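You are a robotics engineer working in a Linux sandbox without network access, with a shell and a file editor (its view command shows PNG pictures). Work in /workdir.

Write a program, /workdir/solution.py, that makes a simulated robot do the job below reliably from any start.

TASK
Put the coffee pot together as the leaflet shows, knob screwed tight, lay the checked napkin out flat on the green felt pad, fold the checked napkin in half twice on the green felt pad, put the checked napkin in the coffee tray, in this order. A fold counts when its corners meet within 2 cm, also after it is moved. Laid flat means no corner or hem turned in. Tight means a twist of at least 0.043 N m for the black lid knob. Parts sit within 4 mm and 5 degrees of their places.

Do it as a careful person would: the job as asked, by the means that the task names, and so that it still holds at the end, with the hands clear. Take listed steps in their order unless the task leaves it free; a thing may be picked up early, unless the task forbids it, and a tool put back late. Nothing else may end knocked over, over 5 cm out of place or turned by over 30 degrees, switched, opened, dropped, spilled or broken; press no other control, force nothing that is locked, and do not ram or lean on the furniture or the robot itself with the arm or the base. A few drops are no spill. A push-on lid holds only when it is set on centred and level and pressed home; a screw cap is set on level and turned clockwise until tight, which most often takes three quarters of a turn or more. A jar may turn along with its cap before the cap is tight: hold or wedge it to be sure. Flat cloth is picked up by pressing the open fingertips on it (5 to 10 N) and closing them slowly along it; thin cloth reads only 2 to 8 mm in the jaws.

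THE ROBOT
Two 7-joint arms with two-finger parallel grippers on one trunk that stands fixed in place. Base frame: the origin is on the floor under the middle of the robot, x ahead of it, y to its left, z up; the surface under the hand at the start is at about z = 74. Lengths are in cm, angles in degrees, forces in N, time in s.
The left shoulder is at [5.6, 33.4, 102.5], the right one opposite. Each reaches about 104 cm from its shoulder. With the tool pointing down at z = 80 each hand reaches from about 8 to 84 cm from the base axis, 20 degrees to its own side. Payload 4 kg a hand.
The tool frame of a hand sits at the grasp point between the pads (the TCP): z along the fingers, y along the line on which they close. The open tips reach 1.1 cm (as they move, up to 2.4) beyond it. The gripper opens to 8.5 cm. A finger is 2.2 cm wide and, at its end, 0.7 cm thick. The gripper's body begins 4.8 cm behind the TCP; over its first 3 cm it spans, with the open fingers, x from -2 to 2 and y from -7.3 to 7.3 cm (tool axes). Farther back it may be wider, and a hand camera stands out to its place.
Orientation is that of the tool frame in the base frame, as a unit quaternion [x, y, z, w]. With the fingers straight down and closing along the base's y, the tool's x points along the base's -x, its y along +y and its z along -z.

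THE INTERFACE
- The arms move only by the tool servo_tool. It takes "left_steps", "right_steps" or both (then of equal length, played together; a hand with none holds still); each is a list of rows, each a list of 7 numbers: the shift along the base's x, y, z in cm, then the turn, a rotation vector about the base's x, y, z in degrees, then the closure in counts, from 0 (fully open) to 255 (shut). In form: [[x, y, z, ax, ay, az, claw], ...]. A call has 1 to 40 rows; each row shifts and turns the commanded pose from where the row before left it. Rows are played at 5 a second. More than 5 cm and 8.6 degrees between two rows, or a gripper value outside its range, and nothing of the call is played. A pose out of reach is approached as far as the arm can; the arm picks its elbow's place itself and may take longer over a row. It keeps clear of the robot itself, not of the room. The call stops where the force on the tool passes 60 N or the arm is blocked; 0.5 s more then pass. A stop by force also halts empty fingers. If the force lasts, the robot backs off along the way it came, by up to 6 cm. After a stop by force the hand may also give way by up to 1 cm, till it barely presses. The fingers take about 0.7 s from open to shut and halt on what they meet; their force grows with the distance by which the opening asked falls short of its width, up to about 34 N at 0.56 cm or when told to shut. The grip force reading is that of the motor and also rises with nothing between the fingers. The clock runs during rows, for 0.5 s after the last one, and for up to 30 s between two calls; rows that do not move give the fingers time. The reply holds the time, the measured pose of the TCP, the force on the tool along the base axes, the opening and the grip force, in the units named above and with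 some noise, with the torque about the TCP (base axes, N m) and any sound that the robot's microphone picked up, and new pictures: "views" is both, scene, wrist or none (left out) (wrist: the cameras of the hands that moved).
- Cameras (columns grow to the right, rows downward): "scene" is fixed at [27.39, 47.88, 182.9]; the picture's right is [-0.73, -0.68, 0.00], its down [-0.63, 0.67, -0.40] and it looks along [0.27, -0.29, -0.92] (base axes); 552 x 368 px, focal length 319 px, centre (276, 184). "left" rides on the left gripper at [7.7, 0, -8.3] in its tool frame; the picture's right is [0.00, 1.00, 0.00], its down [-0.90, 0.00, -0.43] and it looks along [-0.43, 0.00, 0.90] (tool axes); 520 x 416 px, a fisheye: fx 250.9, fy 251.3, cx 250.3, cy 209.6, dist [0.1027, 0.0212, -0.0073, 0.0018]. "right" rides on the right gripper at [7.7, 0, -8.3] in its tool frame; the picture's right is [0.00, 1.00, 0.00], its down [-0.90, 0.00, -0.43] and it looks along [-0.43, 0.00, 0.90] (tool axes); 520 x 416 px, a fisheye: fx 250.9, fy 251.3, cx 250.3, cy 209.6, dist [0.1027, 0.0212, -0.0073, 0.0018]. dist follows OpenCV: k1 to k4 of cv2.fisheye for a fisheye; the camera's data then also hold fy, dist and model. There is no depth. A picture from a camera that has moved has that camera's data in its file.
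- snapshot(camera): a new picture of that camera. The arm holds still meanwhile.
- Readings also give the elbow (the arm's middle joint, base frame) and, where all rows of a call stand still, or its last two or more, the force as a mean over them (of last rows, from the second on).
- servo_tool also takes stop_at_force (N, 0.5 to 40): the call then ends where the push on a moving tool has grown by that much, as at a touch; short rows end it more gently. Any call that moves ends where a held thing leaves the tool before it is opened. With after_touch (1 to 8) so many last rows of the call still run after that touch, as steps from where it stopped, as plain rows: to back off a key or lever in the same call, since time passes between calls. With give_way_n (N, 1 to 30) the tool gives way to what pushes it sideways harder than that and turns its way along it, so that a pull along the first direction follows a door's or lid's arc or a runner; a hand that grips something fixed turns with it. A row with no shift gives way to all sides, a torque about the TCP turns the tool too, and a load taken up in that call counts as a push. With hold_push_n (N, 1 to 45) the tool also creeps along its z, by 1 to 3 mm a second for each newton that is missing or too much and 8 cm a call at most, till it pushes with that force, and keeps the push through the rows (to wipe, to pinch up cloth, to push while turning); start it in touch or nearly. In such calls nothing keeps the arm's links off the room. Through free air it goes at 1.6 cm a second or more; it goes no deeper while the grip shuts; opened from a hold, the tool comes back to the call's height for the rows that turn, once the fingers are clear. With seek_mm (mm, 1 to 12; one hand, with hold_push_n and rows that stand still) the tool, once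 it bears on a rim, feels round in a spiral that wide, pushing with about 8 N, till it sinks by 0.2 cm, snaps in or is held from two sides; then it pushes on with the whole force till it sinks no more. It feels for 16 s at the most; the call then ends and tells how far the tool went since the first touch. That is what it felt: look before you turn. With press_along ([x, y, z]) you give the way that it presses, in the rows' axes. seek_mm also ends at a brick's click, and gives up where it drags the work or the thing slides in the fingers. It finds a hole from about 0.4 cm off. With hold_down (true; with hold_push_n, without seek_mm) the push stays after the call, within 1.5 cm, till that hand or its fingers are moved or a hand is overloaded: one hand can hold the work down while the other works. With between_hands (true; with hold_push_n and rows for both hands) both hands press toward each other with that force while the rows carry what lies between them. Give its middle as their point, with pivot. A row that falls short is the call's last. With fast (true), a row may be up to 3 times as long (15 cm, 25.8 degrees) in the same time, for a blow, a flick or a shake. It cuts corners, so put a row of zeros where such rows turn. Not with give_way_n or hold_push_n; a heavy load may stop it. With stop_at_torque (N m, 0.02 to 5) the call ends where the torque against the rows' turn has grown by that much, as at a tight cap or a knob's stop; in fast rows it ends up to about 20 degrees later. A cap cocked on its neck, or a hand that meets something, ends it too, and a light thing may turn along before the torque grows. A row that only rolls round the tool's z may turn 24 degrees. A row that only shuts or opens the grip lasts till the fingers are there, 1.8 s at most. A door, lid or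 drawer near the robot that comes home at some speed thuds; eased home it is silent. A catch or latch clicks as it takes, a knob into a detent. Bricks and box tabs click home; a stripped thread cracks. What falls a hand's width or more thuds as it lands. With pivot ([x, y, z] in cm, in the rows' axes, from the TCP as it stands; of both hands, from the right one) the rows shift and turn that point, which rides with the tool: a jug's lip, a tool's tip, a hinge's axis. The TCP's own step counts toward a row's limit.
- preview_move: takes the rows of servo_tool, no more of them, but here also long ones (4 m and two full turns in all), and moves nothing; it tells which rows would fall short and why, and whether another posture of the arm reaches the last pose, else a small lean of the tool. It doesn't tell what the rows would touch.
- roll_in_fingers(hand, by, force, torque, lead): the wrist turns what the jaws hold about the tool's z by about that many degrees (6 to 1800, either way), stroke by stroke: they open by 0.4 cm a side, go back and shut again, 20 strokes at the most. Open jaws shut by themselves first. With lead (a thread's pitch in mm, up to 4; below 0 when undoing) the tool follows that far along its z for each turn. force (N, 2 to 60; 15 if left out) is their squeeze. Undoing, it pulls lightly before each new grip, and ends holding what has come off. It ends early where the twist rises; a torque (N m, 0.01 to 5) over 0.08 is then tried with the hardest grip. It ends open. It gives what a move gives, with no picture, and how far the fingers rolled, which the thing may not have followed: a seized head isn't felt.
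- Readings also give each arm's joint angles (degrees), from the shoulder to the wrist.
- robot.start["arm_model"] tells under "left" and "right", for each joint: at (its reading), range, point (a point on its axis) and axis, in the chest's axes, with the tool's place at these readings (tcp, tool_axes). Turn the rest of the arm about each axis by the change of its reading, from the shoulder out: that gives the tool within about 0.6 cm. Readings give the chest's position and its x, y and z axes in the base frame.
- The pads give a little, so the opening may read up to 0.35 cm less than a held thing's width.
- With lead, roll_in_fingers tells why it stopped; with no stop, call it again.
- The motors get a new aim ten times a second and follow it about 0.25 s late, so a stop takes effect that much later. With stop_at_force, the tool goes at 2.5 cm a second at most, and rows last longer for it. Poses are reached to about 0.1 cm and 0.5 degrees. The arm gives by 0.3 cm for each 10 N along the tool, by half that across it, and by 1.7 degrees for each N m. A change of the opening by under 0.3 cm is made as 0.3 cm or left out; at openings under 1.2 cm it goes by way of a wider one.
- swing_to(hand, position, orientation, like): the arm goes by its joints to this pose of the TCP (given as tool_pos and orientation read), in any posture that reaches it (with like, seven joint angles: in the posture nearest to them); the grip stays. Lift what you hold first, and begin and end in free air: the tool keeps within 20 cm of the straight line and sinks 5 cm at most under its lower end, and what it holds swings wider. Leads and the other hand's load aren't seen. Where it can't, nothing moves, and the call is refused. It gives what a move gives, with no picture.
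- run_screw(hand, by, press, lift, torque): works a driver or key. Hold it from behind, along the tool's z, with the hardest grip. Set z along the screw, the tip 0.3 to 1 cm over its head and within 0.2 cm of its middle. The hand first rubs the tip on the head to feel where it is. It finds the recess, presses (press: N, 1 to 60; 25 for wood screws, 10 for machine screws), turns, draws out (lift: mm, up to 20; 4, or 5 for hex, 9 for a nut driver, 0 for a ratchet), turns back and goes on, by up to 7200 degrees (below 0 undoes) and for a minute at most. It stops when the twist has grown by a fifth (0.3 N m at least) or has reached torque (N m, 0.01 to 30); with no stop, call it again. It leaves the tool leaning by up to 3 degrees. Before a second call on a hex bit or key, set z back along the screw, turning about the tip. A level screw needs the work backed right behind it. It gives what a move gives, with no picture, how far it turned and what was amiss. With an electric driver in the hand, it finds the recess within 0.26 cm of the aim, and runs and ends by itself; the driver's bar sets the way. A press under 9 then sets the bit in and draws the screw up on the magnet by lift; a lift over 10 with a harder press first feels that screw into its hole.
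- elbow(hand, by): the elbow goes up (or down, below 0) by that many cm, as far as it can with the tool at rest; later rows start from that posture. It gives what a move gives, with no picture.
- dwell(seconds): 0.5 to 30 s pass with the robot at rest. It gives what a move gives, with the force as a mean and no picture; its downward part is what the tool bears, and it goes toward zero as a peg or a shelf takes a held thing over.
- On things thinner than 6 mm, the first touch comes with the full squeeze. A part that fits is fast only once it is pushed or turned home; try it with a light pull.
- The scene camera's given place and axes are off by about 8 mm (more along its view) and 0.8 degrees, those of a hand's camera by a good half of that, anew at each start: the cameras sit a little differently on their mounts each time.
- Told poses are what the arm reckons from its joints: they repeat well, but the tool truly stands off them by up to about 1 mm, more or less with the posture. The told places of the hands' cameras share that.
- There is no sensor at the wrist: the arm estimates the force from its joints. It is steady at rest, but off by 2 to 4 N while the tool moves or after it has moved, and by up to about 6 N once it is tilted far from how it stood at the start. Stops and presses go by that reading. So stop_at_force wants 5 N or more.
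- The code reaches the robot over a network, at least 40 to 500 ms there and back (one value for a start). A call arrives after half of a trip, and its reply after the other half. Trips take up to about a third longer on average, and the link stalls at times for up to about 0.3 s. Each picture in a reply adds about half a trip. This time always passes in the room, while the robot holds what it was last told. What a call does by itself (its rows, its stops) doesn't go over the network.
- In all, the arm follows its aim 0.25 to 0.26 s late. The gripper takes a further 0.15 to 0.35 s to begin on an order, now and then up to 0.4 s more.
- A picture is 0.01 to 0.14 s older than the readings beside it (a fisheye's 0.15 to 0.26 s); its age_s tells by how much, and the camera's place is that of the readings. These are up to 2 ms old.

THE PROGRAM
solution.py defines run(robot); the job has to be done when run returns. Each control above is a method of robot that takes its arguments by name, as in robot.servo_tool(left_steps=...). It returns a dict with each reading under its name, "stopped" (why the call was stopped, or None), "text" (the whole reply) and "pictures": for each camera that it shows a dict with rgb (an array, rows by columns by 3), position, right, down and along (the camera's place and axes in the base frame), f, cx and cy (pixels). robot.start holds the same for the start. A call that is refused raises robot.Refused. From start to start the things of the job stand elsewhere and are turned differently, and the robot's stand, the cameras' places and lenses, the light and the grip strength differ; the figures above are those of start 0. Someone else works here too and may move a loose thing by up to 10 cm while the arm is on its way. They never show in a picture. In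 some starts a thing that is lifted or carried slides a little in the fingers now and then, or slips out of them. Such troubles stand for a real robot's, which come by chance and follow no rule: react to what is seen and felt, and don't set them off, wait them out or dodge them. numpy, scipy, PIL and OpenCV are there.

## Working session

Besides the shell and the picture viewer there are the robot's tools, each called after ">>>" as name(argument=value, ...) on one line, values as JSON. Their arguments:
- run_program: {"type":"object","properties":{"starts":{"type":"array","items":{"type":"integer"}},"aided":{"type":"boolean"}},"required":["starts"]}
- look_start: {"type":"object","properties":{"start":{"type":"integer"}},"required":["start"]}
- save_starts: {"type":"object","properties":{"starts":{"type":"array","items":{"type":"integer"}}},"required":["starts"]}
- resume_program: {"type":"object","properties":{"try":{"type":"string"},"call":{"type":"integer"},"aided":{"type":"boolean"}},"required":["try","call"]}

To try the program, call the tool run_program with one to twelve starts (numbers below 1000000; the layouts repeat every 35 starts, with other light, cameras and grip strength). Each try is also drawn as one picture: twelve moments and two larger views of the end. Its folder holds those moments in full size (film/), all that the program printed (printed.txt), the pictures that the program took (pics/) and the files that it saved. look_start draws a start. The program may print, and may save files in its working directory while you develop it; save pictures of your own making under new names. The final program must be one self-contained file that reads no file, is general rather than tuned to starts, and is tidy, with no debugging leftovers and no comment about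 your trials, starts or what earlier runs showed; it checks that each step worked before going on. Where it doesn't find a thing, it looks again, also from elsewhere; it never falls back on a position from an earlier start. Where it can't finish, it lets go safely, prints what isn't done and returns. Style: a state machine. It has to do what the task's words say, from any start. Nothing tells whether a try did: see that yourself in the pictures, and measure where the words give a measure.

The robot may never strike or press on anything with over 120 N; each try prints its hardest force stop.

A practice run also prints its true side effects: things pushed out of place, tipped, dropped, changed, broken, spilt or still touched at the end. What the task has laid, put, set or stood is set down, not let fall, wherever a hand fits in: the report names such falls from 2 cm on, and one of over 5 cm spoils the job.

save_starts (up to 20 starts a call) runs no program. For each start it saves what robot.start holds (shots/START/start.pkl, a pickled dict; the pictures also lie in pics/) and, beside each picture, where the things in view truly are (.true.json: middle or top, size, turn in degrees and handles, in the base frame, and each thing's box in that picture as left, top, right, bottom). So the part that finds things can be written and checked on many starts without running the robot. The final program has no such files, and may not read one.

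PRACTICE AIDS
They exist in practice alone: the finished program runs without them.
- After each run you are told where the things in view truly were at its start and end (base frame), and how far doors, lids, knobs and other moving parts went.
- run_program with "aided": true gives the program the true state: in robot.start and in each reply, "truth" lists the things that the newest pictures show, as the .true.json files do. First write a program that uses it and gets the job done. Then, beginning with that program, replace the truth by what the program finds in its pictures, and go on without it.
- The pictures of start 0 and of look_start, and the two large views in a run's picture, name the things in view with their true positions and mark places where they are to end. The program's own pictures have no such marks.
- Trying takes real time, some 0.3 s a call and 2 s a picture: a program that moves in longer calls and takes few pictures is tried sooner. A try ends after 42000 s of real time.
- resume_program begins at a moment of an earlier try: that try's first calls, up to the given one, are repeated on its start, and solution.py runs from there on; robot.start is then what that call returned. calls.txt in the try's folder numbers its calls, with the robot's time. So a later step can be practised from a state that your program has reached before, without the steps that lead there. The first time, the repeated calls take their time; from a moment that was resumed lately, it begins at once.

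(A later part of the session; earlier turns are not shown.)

>>> run_program(starts=[350,351,352,353,354,355,356,357,358,359,360,361], aided=true)

```text
start 350: the program ran to its end; ended at 1572 s after 583 calls; force stops 0; side effects: none; picture: runs/127_start350/film.png
truly, at the start (base frame, cm): blue enamel pot middle [68.5, 41.0, 80.0], turned 4.0 degrees; filter chamber middle [67.9, 66.3, 78.0], turned -10.0 degrees; coffee tamper middle [57.4, 54.8, 76.7], turned -101.0 degrees; water sieve middle [46.2, 59.4, 74.9], turned 87.0 degrees; enamel lid middle [40.1, 39.5, 75.5], turned -43.0 degrees; black lid knob middle [46.9, 68.3, 75.1], turned 116.0 degrees; checked napkin middle [49.2, -12.9, 75.8], its own corners [[43.3, -4.1, 74.1], [40.6, -12.7, 74.6], [50.3, -15.0, 79.6], [51.6, -5.1, 74.1]], 20% lying open; green felt pad top [58.0, 15.3, 74.4], turned -90.0 degrees; coffee tray top [84.9, -15.4, 74.5], turned -112.0 degrees
truly, at the end (base frame, cm): blue enamel pot middle [68.5, 41.1, 80.0], turned 4.0 degrees; filter chamber middle [68.8, 41.0, 88.6], turned -39.0 degrees; water sieve middle [68.8, 41.1, 91.9], turned 3.0 degrees; enamel lid middle [68.7, 41.0, 93.5], turned 89.0 degrees; black lid knob middle [68.7, 41.0, 95.7], turned 2.0 degrees; checked napkin middle [85.9, -15.6, 74.8], its own corners [[95.0, -11.4, 75.9], [94.7, -11.1, 74.6], [94.7, -11.0, 75.2], [95.3, -11.7, 75.4]], 26% lying open; green felt pad top [58.0, 15.3, 74.4], turned -90.0 degrees; coffee tray top [84.9, -15.4, 74.5], turned -112.0 degrees
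offer: stopped in row 7 (left hand): the held thing left the tool; the commanded pose is now the measured one
lay_by_two: the fingers do not hold the cloth
the corners of the fold do not meet

start 351: the program ran to its end; ended at 390 s after 216 calls; force stops 0; side effects: none; picture: runs/127_start351/film.png
truly, at the start (base frame, cm): blue enamel pot middle [65.6, 41.9, 80.0], turned -3.0 degrees; filter chamber middle [72.8, 59.4, 78.0], turned 3.0 degrees; coffee tamper middle [58.7, 53.6, 76.7], turned -78.0 degrees; water sieve middle [44.7, 63.5, 74.9], turned 30.0 degrees; enamel lid middle [44.8, 42.1, 75.5], turned -172.0 degrees; black lid knob middle [55.6, 72.8, 75.1], turned -65.0 degrees; checked napkin middle [49.9, -21.1, 75.7], its own corners [[43.6, -12.6, 74.4], [40.6, -18.7, 75.1], [61.1, -23.3, 74.1], [53.5, -15.2, 74.1]], 23% lying open; green felt pad top [58.0, 15.3, 74.4], turned -90.0 degrees; coffee tray top [83.2, -15.6, 74.5], turned -86.0 degrees
truly, at the end (base frame, cm): blue enamel pot middle [65.6, 42.0, 80.0], turned -4.0 degrees; filter chamber middle [65.7, 41.9, 88.6], turned 17.0 degrees; water sieve middle [65.8, 42.0, 91.9], turned -2.0 degrees; enamel lid middle [56.0, 39.6, 78.1], turned -51.0 degrees; black lid knob middle [55.6, 72.8, 75.1], turned -65.0 degrees; checked napkin middle [49.9, -21.1, 75.7], its own corners [[43.6, -12.6, 74.4], [40.6, -18.7, 75.1], [61.1, -23.3, 74.1], [53.5, -15.2, 74.1]], 23% lying open; green felt pad top [58.0, 15.3, 74.4], turned -90.0 degrees; coffee tray top [83.2, -15.6, 74.5], turned -86.0 degrees
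offer: stopped in row 7 (left hand): the held thing left the tool; the commanded pose is now the measured one
offer: stopped in row 20 (left hand): the held thing left the tool; the commanded pose is now the measured one
Not done: putting the coffee pot together; laying the napkin out flat; folding the napkin twice; putting the n

start 352: the program ran to its end; ended at 1006 s after 388 calls; force stops 0; side effects: none; picture: runs/127_start352/film.png
truly, at the start (base frame, cm): blue enamel pot middle [73.8, 36.0, 80.0], turned 4.0 degrees; filter chamber middle [73.4, 59.9, 78.0], turned 114.0 degrees; coffee tamper middle [58.1, 40.0, 76.7], turned -81.0 degrees; water sieve middle [55.2, 61.4, 74.9], turned -57.0 degrees; enamel lid middle [46.5, 34.7, 75.5], turned 156.0 degrees; black lid knob middle [70.5, 48.4, 75.1], turned -158.0 degrees; checked napkin middle [56.4, -25.2, 75.9], its own corners [[50.4, -14.8, 74.1], [46.7, -23.6, 74.9], [62.7, -26.1, 75.9], [57.3, -21.1, 74.4]], 20% lying open; green felt pad top [63.0, 10.3, 74.4], turned -90.0 degrees; coffee tray top [82.4, -24.2, 74.5], turned -65.0 degrees
truly, at the end (base frame, cm): blue enamel pot middle [71.8, 35.4, 80.0], turned 3.0 degrees; filter chamber middle [72.1, 35.4, 88.6], turned 114.0 degrees; water sieve middle [72.2, 35.4, 91.9], turned 36.0 degrees; enamel lid middle [72.3, 35.4, 93.5], turned -14.0 degrees; black lid knob middle [72.3, 35.4, 95.7], turned 70.0 degrees; checked napkin middle [83.4, -24.2, 74.8], its own corners [[93.7, -25.9, 74.6], [92.6, -26.5, 75.2], [93.5, -25.5, 75.0], [93.8, -25.8, 75.1]], 26% lying open; green felt pad top [63.0, 10.3, 74.4], turned -90.0 degrees; coffee tray top [82.4, -24.2, 74.5], turned -65.0 degrees

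start 353: the program ran to its end; ended at 1350 s after 451 calls; force stops 0; side effects: none; picture: runs/127_start353/film.png
truly, at the start (base frame, cm): blue enamel pot middle [65.5, 25.6, 80.0], turned 5.0 degrees; filter chamber middle [74.2, 49.6, 78.0], turned -169.0 degrees; coffee tamper middle [51.0, 38.2, 76.7], turned -113.0 degrees; water sieve middle [55.7, 50.9, 74.9], turned -74.0 degrees; enamel lid middle [47.4, 23.9, 75.5], turned 102.0 degrees; black lid knob middle [43.2, 39.4, 75.1], turned 148.0 degrees; checked napkin middle [47.8, -29.4, 75.9], its own corners [[45.2, -19.9, 74.1], [38.5, -26.3, 74.2], [52.6, -30.5, 77.5], [50.9, -24.6, 74.7]], 19% lying open; green felt pad top [58.0, 0.3, 74.4], turned -90.0 degrees; coffee tray top [77.7, -37.0, 74.5], turned -113.0 degrees
truly, at the end (base frame, cm): blue enamel pot middle [65.5, 25.6, 80.0], turned 5.0 degrees; filter chamber middle [65.7, 25.6, 88.6], turned 168.0 degrees; water sieve middle [65.9, 25.6, 91.9], turned -172.0 degrees; enamel lid middle [65.8, 25.7, 93.5], turned 38.0 degrees; black lid knob middle [65.8, 25.7, 95.7], turned 50.0 degrees; checked napkin middle [77.4, -35.9, 74.7], its own corners [[86.1, -32.3, 75.5], [87.2, -32.4, 74.6], [87.1, -32.1, 74.8], [86.7, -32.2, 74.9]], 26% lying open; green felt pad top [58.0, 0.3, 74.4], turned -90.0 degrees; coffee tray top [77.7, -37.0, 74.5], turned -113.0 degrees; coffee tray middle [77.7, -37.0, 75.5], turned -113.0 degrees
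the corners of the fold do not meet

start 354: the program ran to its end; ended at 1704 s after 642 calls; force stops 0; side effects: none; picture: runs/127_start354/film.png
truly, at the start (base frame, cm): blue enamel pot middle [62.9, 25.7, 80.0], turned 3.0 degrees; filter chamber middle [74.4, 39.5, 78.0], turned -179.0 degrees; coffee tamper middle [64.3, 53.5, 76.7], turned -34.0 degrees; water sieve middle [44.0, 41.1, 74.9], turned 82.0 degrees; enamel lid middle [44.2, 28.9, 75.5], turned -4.0 degrees; black lid knob middle [60.3, 38.9, 75.1], turned -51.0 degrees; checked napkin middle [48.8, -38.3, 75.7], its own corners [[39.8, -28.1, 77.2], [38.9, -34.6, 75.0], [57.0, -41.7, 74.1], [51.0, -33.8, 74.7]], 25% lying open; green felt pad top [58.0, 0.3, 74.4], turned -90.0 degrees; coffee tray top [80.2, -31.1, 74.5], turned -54.0 degrees
truly, at the end (base frame, cm): blue enamel pot middle [62.9, 25.7, 80.0], turned 3.0 degrees; filter chamber middle [63.3, 25.7, 88.6], turned 168.0 degrees; water sieve middle [63.3, 25.5, 91.9], turned -103.0 degrees; enamel lid middle [63.4, 25.4, 93.5], turned 153.0 degrees; black lid knob middle [63.4, 25.4, 95.7], turned -166.0 degrees; checked napkin middle [81.4, -31.9, 74.8], its own corners [[91.4, -31.9, 74.9], [91.3, -32.6, 74.8], [91.1, -32.4, 75.4], [91.4, -32.3, 74.8]], 26% lying open; green felt pad top [58.0, 0.3, 74.4], turned -90.0 degrees; coffee tray top [80.2, -31.1, 74.5], turned -54.0 degrees
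the corners of the fold do not meet
lay_by_two: the fingers do not hold the cloth
lay_by_two: the fingers do not hold the cloth
lay_by_two: the fingers do not hold the cloth
lay_by_one: the fingers do not hold the cloth

start 355: the program ran to its end; ended at 3099 s after 1096 calls; force stops 0; side effects: none; picture: runs/127_start355/film.png
truly, at the start (base frame, cm): blue enamel pot middle [67.5, 29.8, 80.0], turned 24.0 degrees; filter chamber middle [75.0, 46.5, 78.0], turned 94.0 degrees; coffee tamper middle [61.5, 45.4, 76.7], turned 124.0 degrees; water sieve middle [51.8, 60.1, 74.9], turned -166.0 degrees; enamel lid middle [47.2, 35.0, 75.5], turned -18.0 degrees; black lid knob middle [51.9, 47.5, 75.1], turned -37.0 degrees; checked napkin middle [56.9, -21.4, 75.5], its own corners [[49.5, -11.1, 74.5], [47.5, -18.6, 75.4], [66.1, -27.6, 74.1], [58.1, -14.6, 75.8]], 24% lying open; green felt pad top [63.0, 5.3, 74.4], turned -90.0 degrees; coffee tray top [89.7, -28.6, 74.5], turned -68.0 degrees
truly, at the end (base frame, cm): blue enamel pot middle [67.5, 29.9, 80.0], turned 24.0 degrees; filter chamber middle [67.9, 30.0, 88.6], turned 80.0 degrees; enamel lid middle [67.9, 29.9, 93.5], turned 162.0 degrees; black lid knob middle [67.9, 29.9, 95.7], turned -121.0 degrees; checked napkin middle [90.8, -28.4, 74.8], its own corners [[95.1, -19.2, 75.3], [95.3, -19.7, 75.8], [95.4, -19.9, 75.8], [94.8, -19.0, 74.6]], 27% lying open; green felt pad top [63.0, 5.3, 74.4], turned -90.0 degrees; coffee tray top [89.7, -28.6, 74.5], turned -68.0 degrees
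pick: the water sieve is not where it was
the corners of the fold do not meet
the corners of the fold do not meet
lay_by_two: the fingers do not hold the cloth
lay_by_two: the fingers do not hold the cloth
the corners of the fold do not meet
lay_by_two: the fingers do not hold the cloth
lay_by_two: the fingers do not hold the cloth

start 356: the program ran to its end; ended at 1374 s after 449 calls; force stops 0; side effects: none; picture: runs/127_start356/film.png
truly, at the start (base frame, cm): blue enamel pot middle [65.7, 30.9, 80.0], turned -23.0 degrees; filter chamber middle [64.2, 56.2, 78.0], turned -9.0 degrees; coffee tamper middle [59.9, 45.7, 76.7], turned 90.0 degrees; water sieve middle [45.4, 42.1, 74.9], turned -94.0 degrees; enamel lid middle [45.1, 28.4, 75.5], turned -84.0 degrees; black lid knob middle [46.5, 54.9, 75.1], turned 83.0 degrees; checked napkin middle [48.2, -25.6, 76.1], its own corners [[44.6, -15.5, 74.1], [42.4, -24.4, 76.1], [49.9, -27.5, 78.4], [50.7, -18.9, 75.2]], 19% lying open; green felt pad top [58.0, 5.3, 74.4], turned -90.0 degrees; coffee tray top [82.0, -27.7, 74.5], turned -59.0 degrees
truly, at the end (base frame, cm): blue enamel pot middle [65.7, 30.9, 80.0], turned -23.0 degrees; filter chamber middle [66.1, 30.7, 88.6], turned -69.0 degrees; water sieve middle [66.3, 30.6, 91.9], turned -166.0 degrees; enamel lid middle [66.3, 30.6, 93.5], turned 91.0 degrees; black lid knob middle [66.3, 30.6, 95.7], turned -36.0 degrees; checked napkin middle [82.9, -28.1, 74.8], its own corners [[92.9, -29.0, 75.2], [92.7, -29.0, 75.7], [92.1, -29.3, 75.4], [93.2, -29.1, 74.6]], 26% lying open; green felt pad top [58.0, 5.3, 74.4], turned -90.0 degrees; coffee tray top [82.0, -27.7, 74.5], turned -59.0 degrees
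lay_by_two: the fingers do not hold the cloth
lay_by_two: the fingers do not hold the cloth

start 357: the program ran to its end; ended at 1001 s after 409 calls; force stops 0; side effects: none; picture: runs/127_start357/film.png
truly, at the start (base frame, cm): blue enamel pot middle [68.4, 40.0, 80.0], turned -3.0 degrees; filter chamber middle [67.9, 52.7, 78.0], turned -81.0 degrees; coffee tamper middle [50.1, 54.6, 76.7], turned 36.0 degrees; water sieve middle [50.0, 67.5, 74.9], turned 104.0 degrees; enamel lid middle [46.3, 39.4, 75.5], turned -94.0 degrees; black lid knob middle [62.7, 63.2, 75.1], turned 28.0 degrees; checked napkin middle [48.9, -18.4, 76.1], its own corners [[41.9, -8.6, 74.1], [40.3, -19.7, 74.1], [50.7, -18.5, 80.0], [50.6, -11.0, 74.1]], 20% lying open; green felt pad top [58.0, 15.3, 74.4], turned -90.0 degrees; coffee tray top [75.4, -18.1, 74.5], turned -87.0 degrees
truly, at the end (base frame, cm): blue enamel pot middle [68.4, 40.0, 80.0], turned -3.0 degrees; filter chamber middle [68.7, 39.9, 88.6], turned -110.0 degrees; water sieve middle [68.8, 40.0, 91.9], turned 20.0 degrees; enamel lid middle [68.9, 40.0, 93.5], turned 115.0 degrees; black lid knob middle [68.9, 40.0, 95.7], turned -61.0 degrees; checked napkin middle [75.2, -17.4, 74.7], its own corners [[82.1, -9.7, 74.6], [82.2, -9.9, 74.6], [82.5, -9.9, 74.6], [82.5, -10.7, 75.0]], 25% lying open; green felt pad top [58.0, 15.3, 74.4], turned -90.0 degrees; coffee tray top [75.4, -18.1, 74.5], turned -87.0 degrees; coffee tray middle [75.4, -18.1, 75.5], turned -87.0 degrees
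pick: the filter chamber is not where it was
lay_by_two: the fingers do not hold the cloth

start 358: the program ran to its end; ended at 2081 s after 746 calls; force stops 0; side effects: none; picture: runs/127_start358/film.png
truly, at the start (base frame, cm): blue enamel pot middle [70.8, 23.2, 80.0], turned 0.0 degrees; filter chamber middle [67.5, 35.0, 78.0], turned -90.0 degrees; coffee tamper middle [74.7, 47.2, 76.7], turned 142.0 degrees; water sieve middle [50.7, 42.6, 74.9], turned 95.0 degrees; enamel lid middle [52.0, 21.6, 75.5], turned -84.0 degrees; black lid knob middle [51.5, 30.7, 75.1], turned 150.0 degrees; checked napkin middle [51.8, -40.8, 75.6], its own corners [[45.0, -32.5, 74.1], [41.5, -40.5, 75.0], [62.3, -44.3, 74.2], [52.2, -35.5, 74.8]], 23% lying open; green felt pad top [58.0, -4.7, 74.4], turned -90.0 degrees; coffee tray top [87.5, -28.6, 74.5], turned -118.0 degrees
truly, at the end (base frame, cm): blue enamel pot middle [70.8, 23.2, 80.0], turned 0.0 degrees; filter chamber middle [71.1, 23.1, 88.6], turned -108.0 degrees; water sieve middle [71.1, 23.0, 91.9], turned 21.0 degrees; enamel lid middle [71.2, 23.0, 93.5], turned 112.0 degrees; black lid knob middle [71.2, 23.0, 95.7], turned 64.0 degrees; checked napkin middle [88.7, -28.8, 74.9], its own corners [[98.0, -25.0, 74.7], [98.2, -25.3, 75.1], [98.3, -25.1, 75.2], [97.7, -26.1, 75.5]], 26% lying open; green felt pad top [58.0, -4.7, 74.4], turned -90.0 degrees; coffee tray top [87.5, -28.6, 74.5], turned -118.0 degrees
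the corners of the fold do not meet
the corners of the fold do not meet

start 359: the program ran to its end; ended at 2886 s after 906 calls; force stops 0; side effects: none; picture: runs/127_start359/film.png
truly, at the start (base frame, cm): blue enamel pot middle [65.2, 29.8, 80.0], turned 15.0 degrees; filter chamber middle [67.0, 51.6, 78.0], turned 1.0 degrees; coffee tamper middle [55.9, 44.4, 76.7], turned -82.0 degrees; water sieve middle [53.6, 57.3, 74.9], turned 31.0 degrees; enamel lid middle [43.4, 31.3, 75.5], turned -128.0 degrees; black lid knob middle [47.9, 42.5, 75.1], turned -133.0 degrees; checked napkin middle [49.0, -24.4, 76.2], its own corners [[44.4, -15.5, 74.1], [39.8, -23.6, 75.0], [56.9, -28.3, 74.5], [50.9, -19.0, 74.2]], 18% lying open; green felt pad top [58.0, 5.3, 74.4], turned -90.0 degrees; coffee tray top [76.8, -27.1, 74.5], turned -92.0 degrees
truly, at the end (base frame, cm): blue enamel pot middle [65.2, 29.9, 80.0], turned 15.0 degrees; filter chamber middle [65.5, 29.9, 88.6], turned -21.0 degrees; enamel lid middle [65.5, 29.8, 93.5], turned 25.0 degrees; black lid knob middle [65.5, 29.8, 95.7], turned 134.0 degrees; checked napkin middle [59.6, 4.8, 74.6], its own corners [[43.8, -10.5, 74.5], [45.3, 18.2, 75.1], [73.8, 18.4, 76.0], [73.6, -9.2, 75.4]], 94% lying open; green felt pad top [58.0, 5.3, 74.4], turned -90.0 degrees; coffee tray top [76.8, -27.1, 74.5], turned -92.0 degrees; coffee tray middle [76.8, -27.1, 75.5], turned -92.0 degrees
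lay_by_two: the fingers do not hold the cloth
lay_by_two: the fingers do not hold the cloth
lay_by_two: the fingers do not hold the cloth
lay_by_two: the fingers do not hold the cloth
Not done: laying the napkin out flat; folding the napkin twice; putting the napkin in the tray.

start 360: the program ran to its end; ended at 2028 s after 896 calls; force stops 0; side effects: none; picture: runs/127_start360/film.png
truly, at the start (base frame, cm): blue enamel pot middle [69.4, 38.9, 80.0], turned -15.0 degrees; filter chamber middle [72.1, 59.3, 78.0], turned -70.0 degrees; coffee tamper middle [57.6, 63.0, 76.7], turned -3.0 degrees; water sieve middle [50.7, 48.4, 74.9], turned -80.0 degrees; enamel lid middle [48.2, 33.3, 75.5], turned -44.0 degrees; black lid knob middle [46.2, 62.5, 75.1], turned -40.0 degrees; checked napkin middle [56.6, -26.0, 75.5], its own corners [[48.7, -13.9, 74.1], [46.5, -22.2, 74.7], [63.4, -32.3, 74.1], [62.2, -20.2, 74.4]], 31% lying open; green felt pad top [63.0, 10.3, 74.4], turned -90.0 degrees; coffee tray top [82.4, -24.0, 74.5], turned -72.0 degrees
truly, at the end (base frame, cm): blue enamel pot middle [69.4, 38.9, 80.0], turned -15.0 degrees; filter chamber middle [69.7, 38.9, 88.6], turned -86.0 degrees; water sieve middle [69.7, 38.8, 91.9], turned 115.0 degrees; enamel lid middle [69.8, 38.8, 93.5], turned 158.0 degrees; black lid knob middle [69.8, 38.8, 95.7], turned -123.0 degrees; checked napkin middle [70.5, 16.2, 74.5], its own corners [[84.2, 1.6, 75.3], [54.3, 0.9, 75.2], [56.5, 30.9, 74.1], [85.2, 30.4, 75.1]], 92% lying open; green felt pad top [63.0, 10.3, 74.4], turned -90.0 degrees; coffee tray top [82.4, -24.0, 74.5], turned -72.0 degrees
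pick: the filter chamber is not where it was
lay_by_two: the fingers do not hold the cloth
the napkin does not lie folded in the tray
lay_by_two: the fingers do not hold the cloth
lay_by_two: the fingers do not hold the cloth
lay_by_two: the fingers do not hold the cloth
Not done: laying the napkin out flat; folding the napkin twice; putting the napkin in the tray.

start 361: the program ran to its end; ended at 1907 s after 720 calls; force stops 0; side effects: none; picture: runs/127_start361/film.png
truly, at the start (base frame, cm): blue enamel pot middle [71.1, 21.6, 80.0], turned 2.0 degrees; filter chamber middle [74.5, 39.7, 78.0], turned -148.0 degrees; coffee tamper middle [48.2, 49.2, 76.7], turned -108.0 degrees; water sieve middle [48.1, 35.1, 74.9], turned -69.0 degrees; enamel lid middle [42.0, 20.2, 75.5], turned -169.0 degrees; black lid knob middle [58.9, 41.3, 75.1], turned 66.0 degrees; checked napkin middle [49.3, -39.8, 75.9], its own corners [[46.1, -30.7, 74.1], [40.6, -36.5, 74.1], [53.1, -41.2, 78.1], [56.5, -35.7, 74.7]], 20% lying open; green felt pad top [58.0, -4.7, 74.4], turned -90.0 degrees; coffee tray top [88.7, -34.3, 74.5], turned -57.0 degrees
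truly, at the end (base frame, cm): blue enamel pot middle [71.1, 21.6, 80.0], turned 2.0 degrees; filter chamber middle [71.4, 21.6, 88.6], turned -162.0 degrees; water sieve middle [71.4, 21.5, 91.9], turned -84.0 degrees; enamel lid middle [71.5, 21.6, 93.5], turned 17.0 degrees; black lid knob middle [71.5, 21.6, 95.7], turned -32.0 degrees; checked napkin middle [89.8, -34.4, 74.8], its own corners [[99.9, -36.0, 75.2], [100.2, -36.1, 74.6], [99.4, -36.6, 75.3], [99.6, -35.5, 75.7]], 26% lying open; green felt pad top [58.0, -4.7, 74.4], turned -90.0 degrees; coffee tray top [88.7, -34.3, 74.5], turned -57.0 degrees
lay_by_two: the fingers do not hold the cloth
the corners of the fold do not meet
lay_by_two: the fingers do not hold the cloth
lay_by_two: the fingers do not hold the cloth
lay_by_one: the fingers do not hold the cloth
lay_by_two: the fingers do not hold the cloth
the napkin does not lie folded in the tray
```

```bash
cd /workdir; cat src/n_cloth.py
```

```text
# ---------------------------------------------------------------- handling the napkin

# A pinch of cloth: the middle between the fingertips, the bearing along which they close, their opening, the roll
# that sets the finger behind that bearing a little lower, and how far the wrist is to turn afterward.
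Nip = namedtuple("Nip", "place across gap roll rotation", defaults=(0.0, 0.0))


def fingertips_at(point, axes, gap):
    """The goal that has the middle between the fingertips over the point, and their edges at its height."""
    return Goal(point - tip_length(gap) * axes[:, 2] + np.abs(axes[2, :2]) @ [1.1, 0.5] * UP, axes, gap)


def holds_cloth(arm):
    return arm.asked_gap == SHUT and 0.05 < arm.gap < 1.5


class ClothWork(Machine):
    """The moves that the machines which handle the napkin share."""

    def __init__(self, rig):
        super().__init__(rig)
        self.pad = rig.room.pad
        self.lookouts = itertools.cycle([self.pad.centre, self.room.tray.centre, *self.pad.place([(-5, -32), (-8, 20)])])

    def ease(self, arm, goal):
        """How well a goal suits the arm; below zero it is out of reach or too near something."""
        camera = (goal.pos + WRIST_AND_CAMERA @ goal.axes.T)[:, 2].min() - PAD_TOP
        return min(arm.slack(goal), self.room.clearance(arm.outline(goal)) - 1.0, camera - 1.0, 2.0)

    def is_clear(self, paths):
        return all(self.room.clearance(arm.outline(goal)) > 0.7 for arm, path in paths.items() for goal in path)

    def holding_goal(self, arm, tips, yaw, lean=(0, 0)):
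        """The goal with the fingertips there that suits the arm, and leans as nearly as it can by lean."""
        changes = [np.zeros(2)] + [tilt * heading(way) for tilt in (12, 24, 36, 48) for way in range(0, 360, 45)]
        goals = [(norm(change), fingertips_at(tips, attitude(yaw, lean + change), SHUT)) for change in changes
                 if np.isclose(arm.unwound(yaw, tips, lean + change), arm.unwound(yaw, tips, lean))]
        return max(goals, key=lambda option: self.ease(arm, option[1]) - option[0] / 30)[1]

    def hover(self, goals):
        """Takes the hands over {arm: goal}, first the one that the other is less in the way of."""
        over = {arm: arm.within_reach(goal._replace(pos=goal.pos + 6 * UP)) for arm, goal in goals.items()}
        now = {arm: arm.goal for arm in self.rig.arms}
        for arm in sorted(over, key=lambda arm: -room_between(now | {arm: over[arm]})):
            self.rig.travel(arm, over[arm])

    def check_hold(self, arms):
        if not all(map(holds_cloth, arms)):
            raise Trouble("the fingers do not hold the cloth")

    def bear(self, paths, **options):
        """Carries the cloth along {arm: goals}. Cloth that settles in the jaws stops the robot, so it sets out again."""
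        for _ in range(4):
            stopped = self.rig.move(paths, **options)
            if not stopped:
                return
            if max(norm(arm.force) for arm in paths) > 12:
                break
            paths = {arm: path[int(np.argmin([norm(goal.pos - arm.pos) for goal in path])):] for arm, path in paths.items()}
            paths = {arm: path[-min(map(len, paths.values())):] for arm, path in paths.items()}
        raise Trouble(stopped)

    def release(self, arms):
        """Opens the fingers, with the lower one staying where it is, and draws them back."""
        paths = {}
        for arm in arms:
            opened = arm.pos + 1.3 * arm.axes[2, 1] * arm.axes[:, 1]
            clear = opened - 4.5 * arm.axes[:, 2]
            paths[arm] = [arm.within_reach(Goal(pos, arm.axes, 2.8)) for pos in [opened] * 4 + [clear, clear + 3 * UP]]
        self.bear(paths, step=1.0)

    def shove(self, poses, touches, gap=SHUT, yaw=0):
        """Slides the cloth through the poses (x, y, yaw), pressing lightly as near {arm: place on the cloth} as there is room."""
        frames = [Rectangle(pose[:2], pose[2], None) for ends in itertools.pairwise(poses) for pose in np.linspace(*ends, 4)]
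        for shift in np.array([(0, 0), (0, -2), (0, -4), (-4, -4), (-7, -4)]):
            paths = {arm: [fingertips_at(at(frame.place(touch + shift), PAD_TOP + 0.25), attitude(frame.yaw + yaw), gap)
                           for frame in frames] for arm, touch in touches.items()}
            if self.is_clear(paths):
                break
        else:
            raise Trouble("there is no room to slide the napkin")
        self.hover({arm: path[0] for arm, path in paths.items()})
        self.rig.move({arm: [Goal(path[0].pos + UP), path[0]] for arm, path in paths.items()})
        self.rig.move({arm: [path[0]] * 2 + path for arm, path in paths.items()}, step=1.0, hold_push_n=7)
        self.rig.move({arm: [Goal(arm.pos + 5 * UP)] for arm in paths})

    def view_napkin(self):
        self.park(self.rig.left)
        lean = np.interp(self.room.napkin[0], [64, 88], [8, 30])
        return self.rig.look(self.rig.right, viewpoint(at(self.room.napkin - [4, 0], PAD_TOP), 42, 0, (lean, 0)))

    def look_at_cloth(self):
        """Looks where the napkin is expected, and from there on until all of it is in the picture."""
        for _ in range(4):
            view = self.view_napkin()
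            try:
                cloth = Cloth(view, self.room.napkin, self.room)
            except Trouble:
                self.room.napkin = next(self.lookouts)
                continue
            astray, self.room.napkin = norm(cloth.centre - self.room.napkin), cloth.centre
            if astray < (15 if cloth.whole else 4):
                return cloth
        raise Trouble("the napkin is not in sight")

    def abandon(self):
        """Sets down whatever cloth is still held before it lets go."""
        holders = [arm for arm in self.rig.arms if holds_cloth(arm) and arm.pos[2] > PAD_TOP + 8]
        for height in range(5, 25, 3) if holders else ():
            onto_table = max(self.pad.centre[0] - 8 - min(arm.pos[0] for arm in holders), 0)
            goals = {arm: arm.goal._replace(pos=at(arm.pos[:2] + [onto_table, 0], PAD_TOP + height)) for arm in holders}
            if all(self.ease(arm, goal) > 0 for arm, goal in goals.items()):
                self.rig.move({arm: [goal] for arm, goal in goals.items()}, step=2)
                break
        super().abandon()

    def recover(self):
        self.abandon()
        for arm in self.rig.arms:
            self.park(arm)
        return self.begin


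class Spreading(ClothWork):
    """Lifts the napkin by ever better points and lays it out again, until it lies flat on the pad."""

    patience = 48

    def __init__(self, rig):
        super().__init__(rig)
        self.home = self.pad.place([-1, -1.2])
        self.cloth = self.shape = self.plan = None
        self.misses = self.strokes = 0
        self.laid = False
        self.areas = []
        self.chance = np.random.default_rng(0)

    def nip_at(self, tip):
        """A pinch of the very tip, with one finger beside the cloth; after a miss, askew or with both fingers on it."""
        inside, skew, gap, roll = ((1.6, 0, 4.6, 2.5), (1.5, 25, 5, 2), (1.5, -25, 5, 2), (4, 45, 4, 0))[self.misses % 4]
        return Nip(tip.place + inside * heading(tip.inward + skew * (roll > 0)), tip.inward + skew, gap, roll)

    def worth(self, one, other):
        """How good two tips are to lift the napkin by.

        Best are the two ends of one hem. Where a last flaw persists, those that have trailed so far take their turn.
        """
        span = other.place - one.place
        beside = np.mean((self.cloth.cells - one.place) @ heading(bearing(span) + 90) > 0)
        beside = min(beside, 1 - beside)
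        if not 17 < norm(span) < 38 or beside > 0.3:
            return -np.inf
        corners = np.clip((np.array([one.likeness, other.likeness]) - 0.3) / 0.45, 0, 1)
        one_hem = corners.min() * (abs(one.stripes - other.stripes) == 1)
        persists = sum(area > 0.8 * SIDE ** 2 for area in self.areas) > 2
        return (corners.sum() + 0.5 * one_hem - 1.5 * beside + min(norm(span), 30) / 30 + 0.3 * abs(unit(span)[1])
                - (one.place[0] + other.place[0]) / (20 if persists else 400) + 0.2 * max(self.misses - 1, 0) * self.chance.normal())

    def pinch_options(self, arm, nip):
        """(merit, goal) for each way in which the arm can make the nip."""
        ground = min(self.room.ground(nip.place + out * heading(nip.across)) for out in (-2.5, 2.5))
        for yaw, tilt in itertools.product((nip.across - 90, nip.across + 90), range(-36, 37, 12)):
            lean = tilt * heading(nip.across - 90) + nip.roll * heading(nip.across)
            goal = fingertips_at(at(nip.place, ground + 0.05), attitude(yaw, lean), nip.gap)
            ease = min(arm.slack(goal._replace(pos=goal.pos + 3 * UP)), self.ease(arm, goal))
            wound = abs(arm.unwound(yaw, nip.place) + nip.rotation + 15 * arm.side)
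            if ease > 0:
                yield ease - abs(tilt) / 6 - max(wound - 100, 0) / 15, goal

    def plan_pinch(self, nips):
        """The easiest {arm: goal} for the pinches {arm: nip}; None if there is none."""
        plans = []
        for choice in itertools.product(*(self.pinch_options(arm, nip) for arm, nip in nips.items())):
            merits, goals = zip(*choice)
            plans.append((sum(merits), dict(zip(nips, goals))))
        return next((goals for _, goals in sorted(plans, key=lambda plan: -plan[0]) if room_between(goals) > 1), None)

    def plan_lay(self, one, other):
        """The pinches of two tips, and how far each hand then turns for the napkin to trail toward the robot."""
        for left, right in sorted(((one, other), (other, one)), key=lambda pair: -pair[0].place[1]):
            swing = wrap(90 - bearing(left.place - right.place))
            turned_over = (self.cloth.centre - right.place) @ heading(-swing) > 0
            nips = {self.rig.left: self.nip_at(left), self.rig.right: self.nip_at(right)}
            rotations = {arm: swing - turned_over * np.clip(2 * wrap(nip.across + swing), -80, 80) for arm, nip in nips.items()}
            nips = {arm: nip._replace(rotation=rotations[arm]) for arm, nip in nips.items()}
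            if abs(swing) < 115 and (goals := self.plan_pinch(nips)):
                note("plan", swing, turned_over)
                return goals, rotations
        return None

    def pinch(self, goals):
        """Presses the open fingertips on the cloth at {arm: goal}, shuts them slowly and lifts a little."""
        self.misses += 1
        self.hover(goals)
        self.rig.move({arm: [goal._replace(pos=goal.pos + UP), goal] for arm, goal in goals.items()})
        for share in (0.35, 0.0):
            rows = {arm: [[0.0, 0.0, -0.001 * bool(k), 0.0, 0.0, 0.0, counts(np.interp(k, [0, 5], [arm.gap, share * goal.gap]))]
                          for k in range(8)] for arm, goal in goals.items()}
            self.rig.play(rows, hold_push_n=7)
        self.bear({arm: [Goal(goal.pos + 3 * UP)] for arm, goal in goals.items()}, step=1.5)
        note("pinched", [arm.gap for arm in goals], "variant", self.misses - 1)
        self.check_hold(goals)

    def abreast(self, yaws, width, *stations, shift=(0, 0)):
        """Paths that take the hands, turned to {arm: yaw} and so wide apart, through the stations (ahead on the pad, height)."""
        middle = self.pad.centre + [0, min(14.7 - width / 2, -0.7)] + shift
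        return {arm: [self.holding_goal(arm, at(middle + [x, arm.side * width / 2], PAD_TOP + z), yaw) for x, z in stations]
                for arm, yaw in yaws.items()}

    def laying_paths(self, yaws, width):
        """Paths across the pad, shifted where the hands need more room to pass the pot, the tray or each other."""
        options = []
        for shift in sorted(itertools.product((0, -4, -8, -12), (0, -2, -5, 3)), key=norm):
            paths = self.abreast(yaws, width, (-8, 7), (3, 4), (8, 2.5), (13.5, 1), shift=shift)
            rooms = [room_between(dict(zip(paths, goals))) for goals in zip(*paths.values())]
            rooms += [self.ease(arm, goal._replace(gap=2.8)) for arm, path in paths.items() for goal in path]
            options.append((min(rooms) - norm(shift) / 20, paths))
            note("LANE", shift, np.array([min(rooms)]), np.array(list(yaws.values())))
            if min(rooms) > 0:
                return paths
        return max(options, key=lambda option: option[0])[1]

    def stroking_paths(self, arm, corner, centre):
        """Paths on which the arm strokes a corner out toward its tip, while the other hand holds the napkin down."""
        holder, inward = self.rig.other(arm), unit(centre - corner)
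        end = self.holding_goal(arm, at(corner - 1.5 * inward, PAD_TOP), wrap(bearing(inward) + 90, 180))
        press = self.holding_goal(holder, at(centre + 14 * inward, PAD_TOP - 0.2), 0, (0, -12 * holder.side))
        stations = (8.5, 1.5), (8.5, 0.35), (4.5, 0.35), (1.5, 0.25), (0, 0.25), (0, 3)
        return {arm: [end._replace(pos=end.pos + at(inside * inward, height)) for inside, height in stations],
                holder: [press._replace(pos=press.pos + height * UP) for _, height in stations]}

    def slide(self, *poses):
        self.shove(poses, {arm: [0, 10 * arm.side] for arm in self.rig.arms})

    # The states.

    def begin(self):
        self.laid = False
        return self.assess

    def assess(self):
        self.cloth = cloth = self.look_at_cloth()
        self.shape = shape = cloth.quadrangle()
        note("CLOTH area", cloth.area, "open", TRUTH.get("checked napkin", {}).get("lies_open"), shape.hems, shape.missing, shape.waviness, TRUTH.get("checked napkin", {}).get("own_corners"))
        if self.laid and np.abs(shape.hems - SIDE).max() < 1.5 and shape.waviness < 1.6 and shape.missing.max() < 3.5:
            astray = norm(shape.centre - self.home) > 1 or abs(shape.yaw) > 2
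            if abs(shape.yaw) > 5 or (astray and self.pad.beyond(shape.corners).max() > -1.3):
                return self.square_up
            if shape.missing.max() < (0.8 + 0.1 * min(self.visits["smooth"], 5) if self.strokes else CURLED) and shape.waviness < 1.0:
                return None
            if shape.missing.max() >= CURLED and self.strokes < 2:
                return self.smooth
        self.strokes = 0
        self.areas.append(cloth.area)
        stuck = len(self.areas) > 3 and max(self.areas[-3:]) < min(self.areas[-4] + 40, 0.7 * SIDE ** 2)
        if cloth.area > 0.31 * SIDE ** 2 and not stuck:
            pairs = [(self.worth(*pair), pair) for pair in itertools.combinations(cloth.tips(), 2)]
            for worth, pair in sorted(pairs, key=lambda option: -option[0]):
                self.plan = np.isfinite(worth) and self.plan_lay(*pair)
                if self.plan:
                    note("PAIR", min(t.likeness for t in pair) > .55, *pair)
                    return self.lay_by_two
        self.areas.clear()
        return self.lay_by_one

    def lay_by_one(self):
        """Hangs the napkin from one tip, which undoes its tangles, and draws it out along the pad."""
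        arm, middle = self.rig.right, self.cloth.centre
        tips = sorted(self.cloth.tips(), key=lambda tip: -max(tip.likeness, 0.5) + (self.misses > 1) * self.chance.normal())
        nips = [self.nip_at(tip)._replace(rotation=wrap(-90 - tip.inward, 180)) for tip in tips]
        inner = sorted(self.cloth.cells[::len(self.cloth.cells) // 40 + 1], key=lambda place: norm(place - middle))
        for nip in nips + [Nip(place, bearing(arm.outward(place)) + 90, 5) for place in inner]:
            if goals := self.plan_pinch({arm: nip}):
                break
        else:
            raise Trouble("no part of the napkin is within reach")
        note("ONE", Tip(nip.place - 1.6 * heading(nip.across), float(nip.across), 0.0, 0))
        self.pinch(goals)
        yaw = yaw_and_lean(arm.axes)[0] + nip.rotation
        end = at(self.pad.centre + [-3, 14], PAD_TOP + 1)
        way = [at(nip.place, PAD_TOP + 36), end + [0, -45, 46], end + [0, -22, 23], end]
        self.bear({arm: [self.holding_goal(arm, point, yaw) for point in way[:2]]}, rest=3)
        self.check_hold([arm])
        self.bear({arm: [self.holding_goal(arm, point, yaw) for point in way[2:]]}, step=3.5)
        self.release([arm])
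        self.misses = 0
        self.room.napkin = end[:2] + [0, -18]
        return self.assess

    def lay_by_two(self):
        """Hangs the napkin from two tips, pulls it taut, and draws it onto the pad over the table's edge."""
        rig, (goals, rotations) = self.rig, self.plan
        self.pinch(goals)
        self.room.napkin = self.pad.centre
        yaws = {arm: arm.unwound(yaw_and_lean(arm.axes)[0], arm.pos) for arm in goals}
        between = (rig.left.pos + rig.right.pos) / 2
        width = max(norm(rig.left.fingertips - rig.right.fingertips) - 2, 17)
        self.bear({arm: [arm.within_reach(Goal(at(0.95 * arm.pos + 0.05 * between, PAD_TOP + 14), arm.axes))] for arm in goals})
        self.check_hold(goals)
        yaws = {arm: np.clip(yaw + rotations[arm] + 15 * arm.side, -135, 135) - 15 * arm.side for arm, yaw in yaws.items()}
        self.bear(self.abreast(yaws, width, (-8, 37)), rest=2)
        self.check_hold(goals)
        rig.move({rig.right: [Goal(rig.right.pos + [0, width - 42, 0])]}, step=0.4, stop_at_force=7)
        width = min(norm(rig.left.fingertips - rig.right.fingertips) - 0.6, 35)
        note("STRETCH", width + 0.6, rig.left.force, rig.right.force)
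        self.check_hold(goals)
        self.bear(self.abreast(yaws, width, (TABLE_EDGE - 4, 36), (TABLE_EDGE - 4, 19)), step=3, rest=3)
        self.bear(self.laying_paths(yaws, width), step=2.5)
        self.release(goals)
        self.misses, self.laid = 0, True
        return self.assess

    def square_up(self):
        """Presses lightly with both hands, and so slides the napkin straight and to the middle of the pad."""
        self.slide([*self.shape.centre, self.shape.yaw], [*self.home, self.pad.yaw])
        self.room.napkin = self.pad.centre
        return self.assess

    def smooth(self):
        """Strokes the curled corners flat. One that lies too near the pot or the tray is first drawn away from it."""
        shape, centre = self.shape, self.shape.centre
        for k in np.flatnonzero(shape.missing >= CURLED):
            arm = self.rig.left if k > 1 else self.rig.right
            for shift in np.outer((0, 3, 6), unit(shape.centre - shape.corners[k])):
                paths = self.stroking_paths(arm, shape.corners[k] + shift, shape.centre + shift)
                note("STROKE", k, shift, self.is_clear(paths))
                if self.is_clear(paths):
                    before, centre = centre, shape.centre + shift
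                    if norm(centre - before) > 1:
                        self.slide([*before, shape.yaw], [*centre, shape.yaw])
                    self.hover({hand: path[1] for hand, path in paths.items()})
                    self.rig.move(paths, step=1.2)
                    break
        self.strokes += 1
        return self.assess
```

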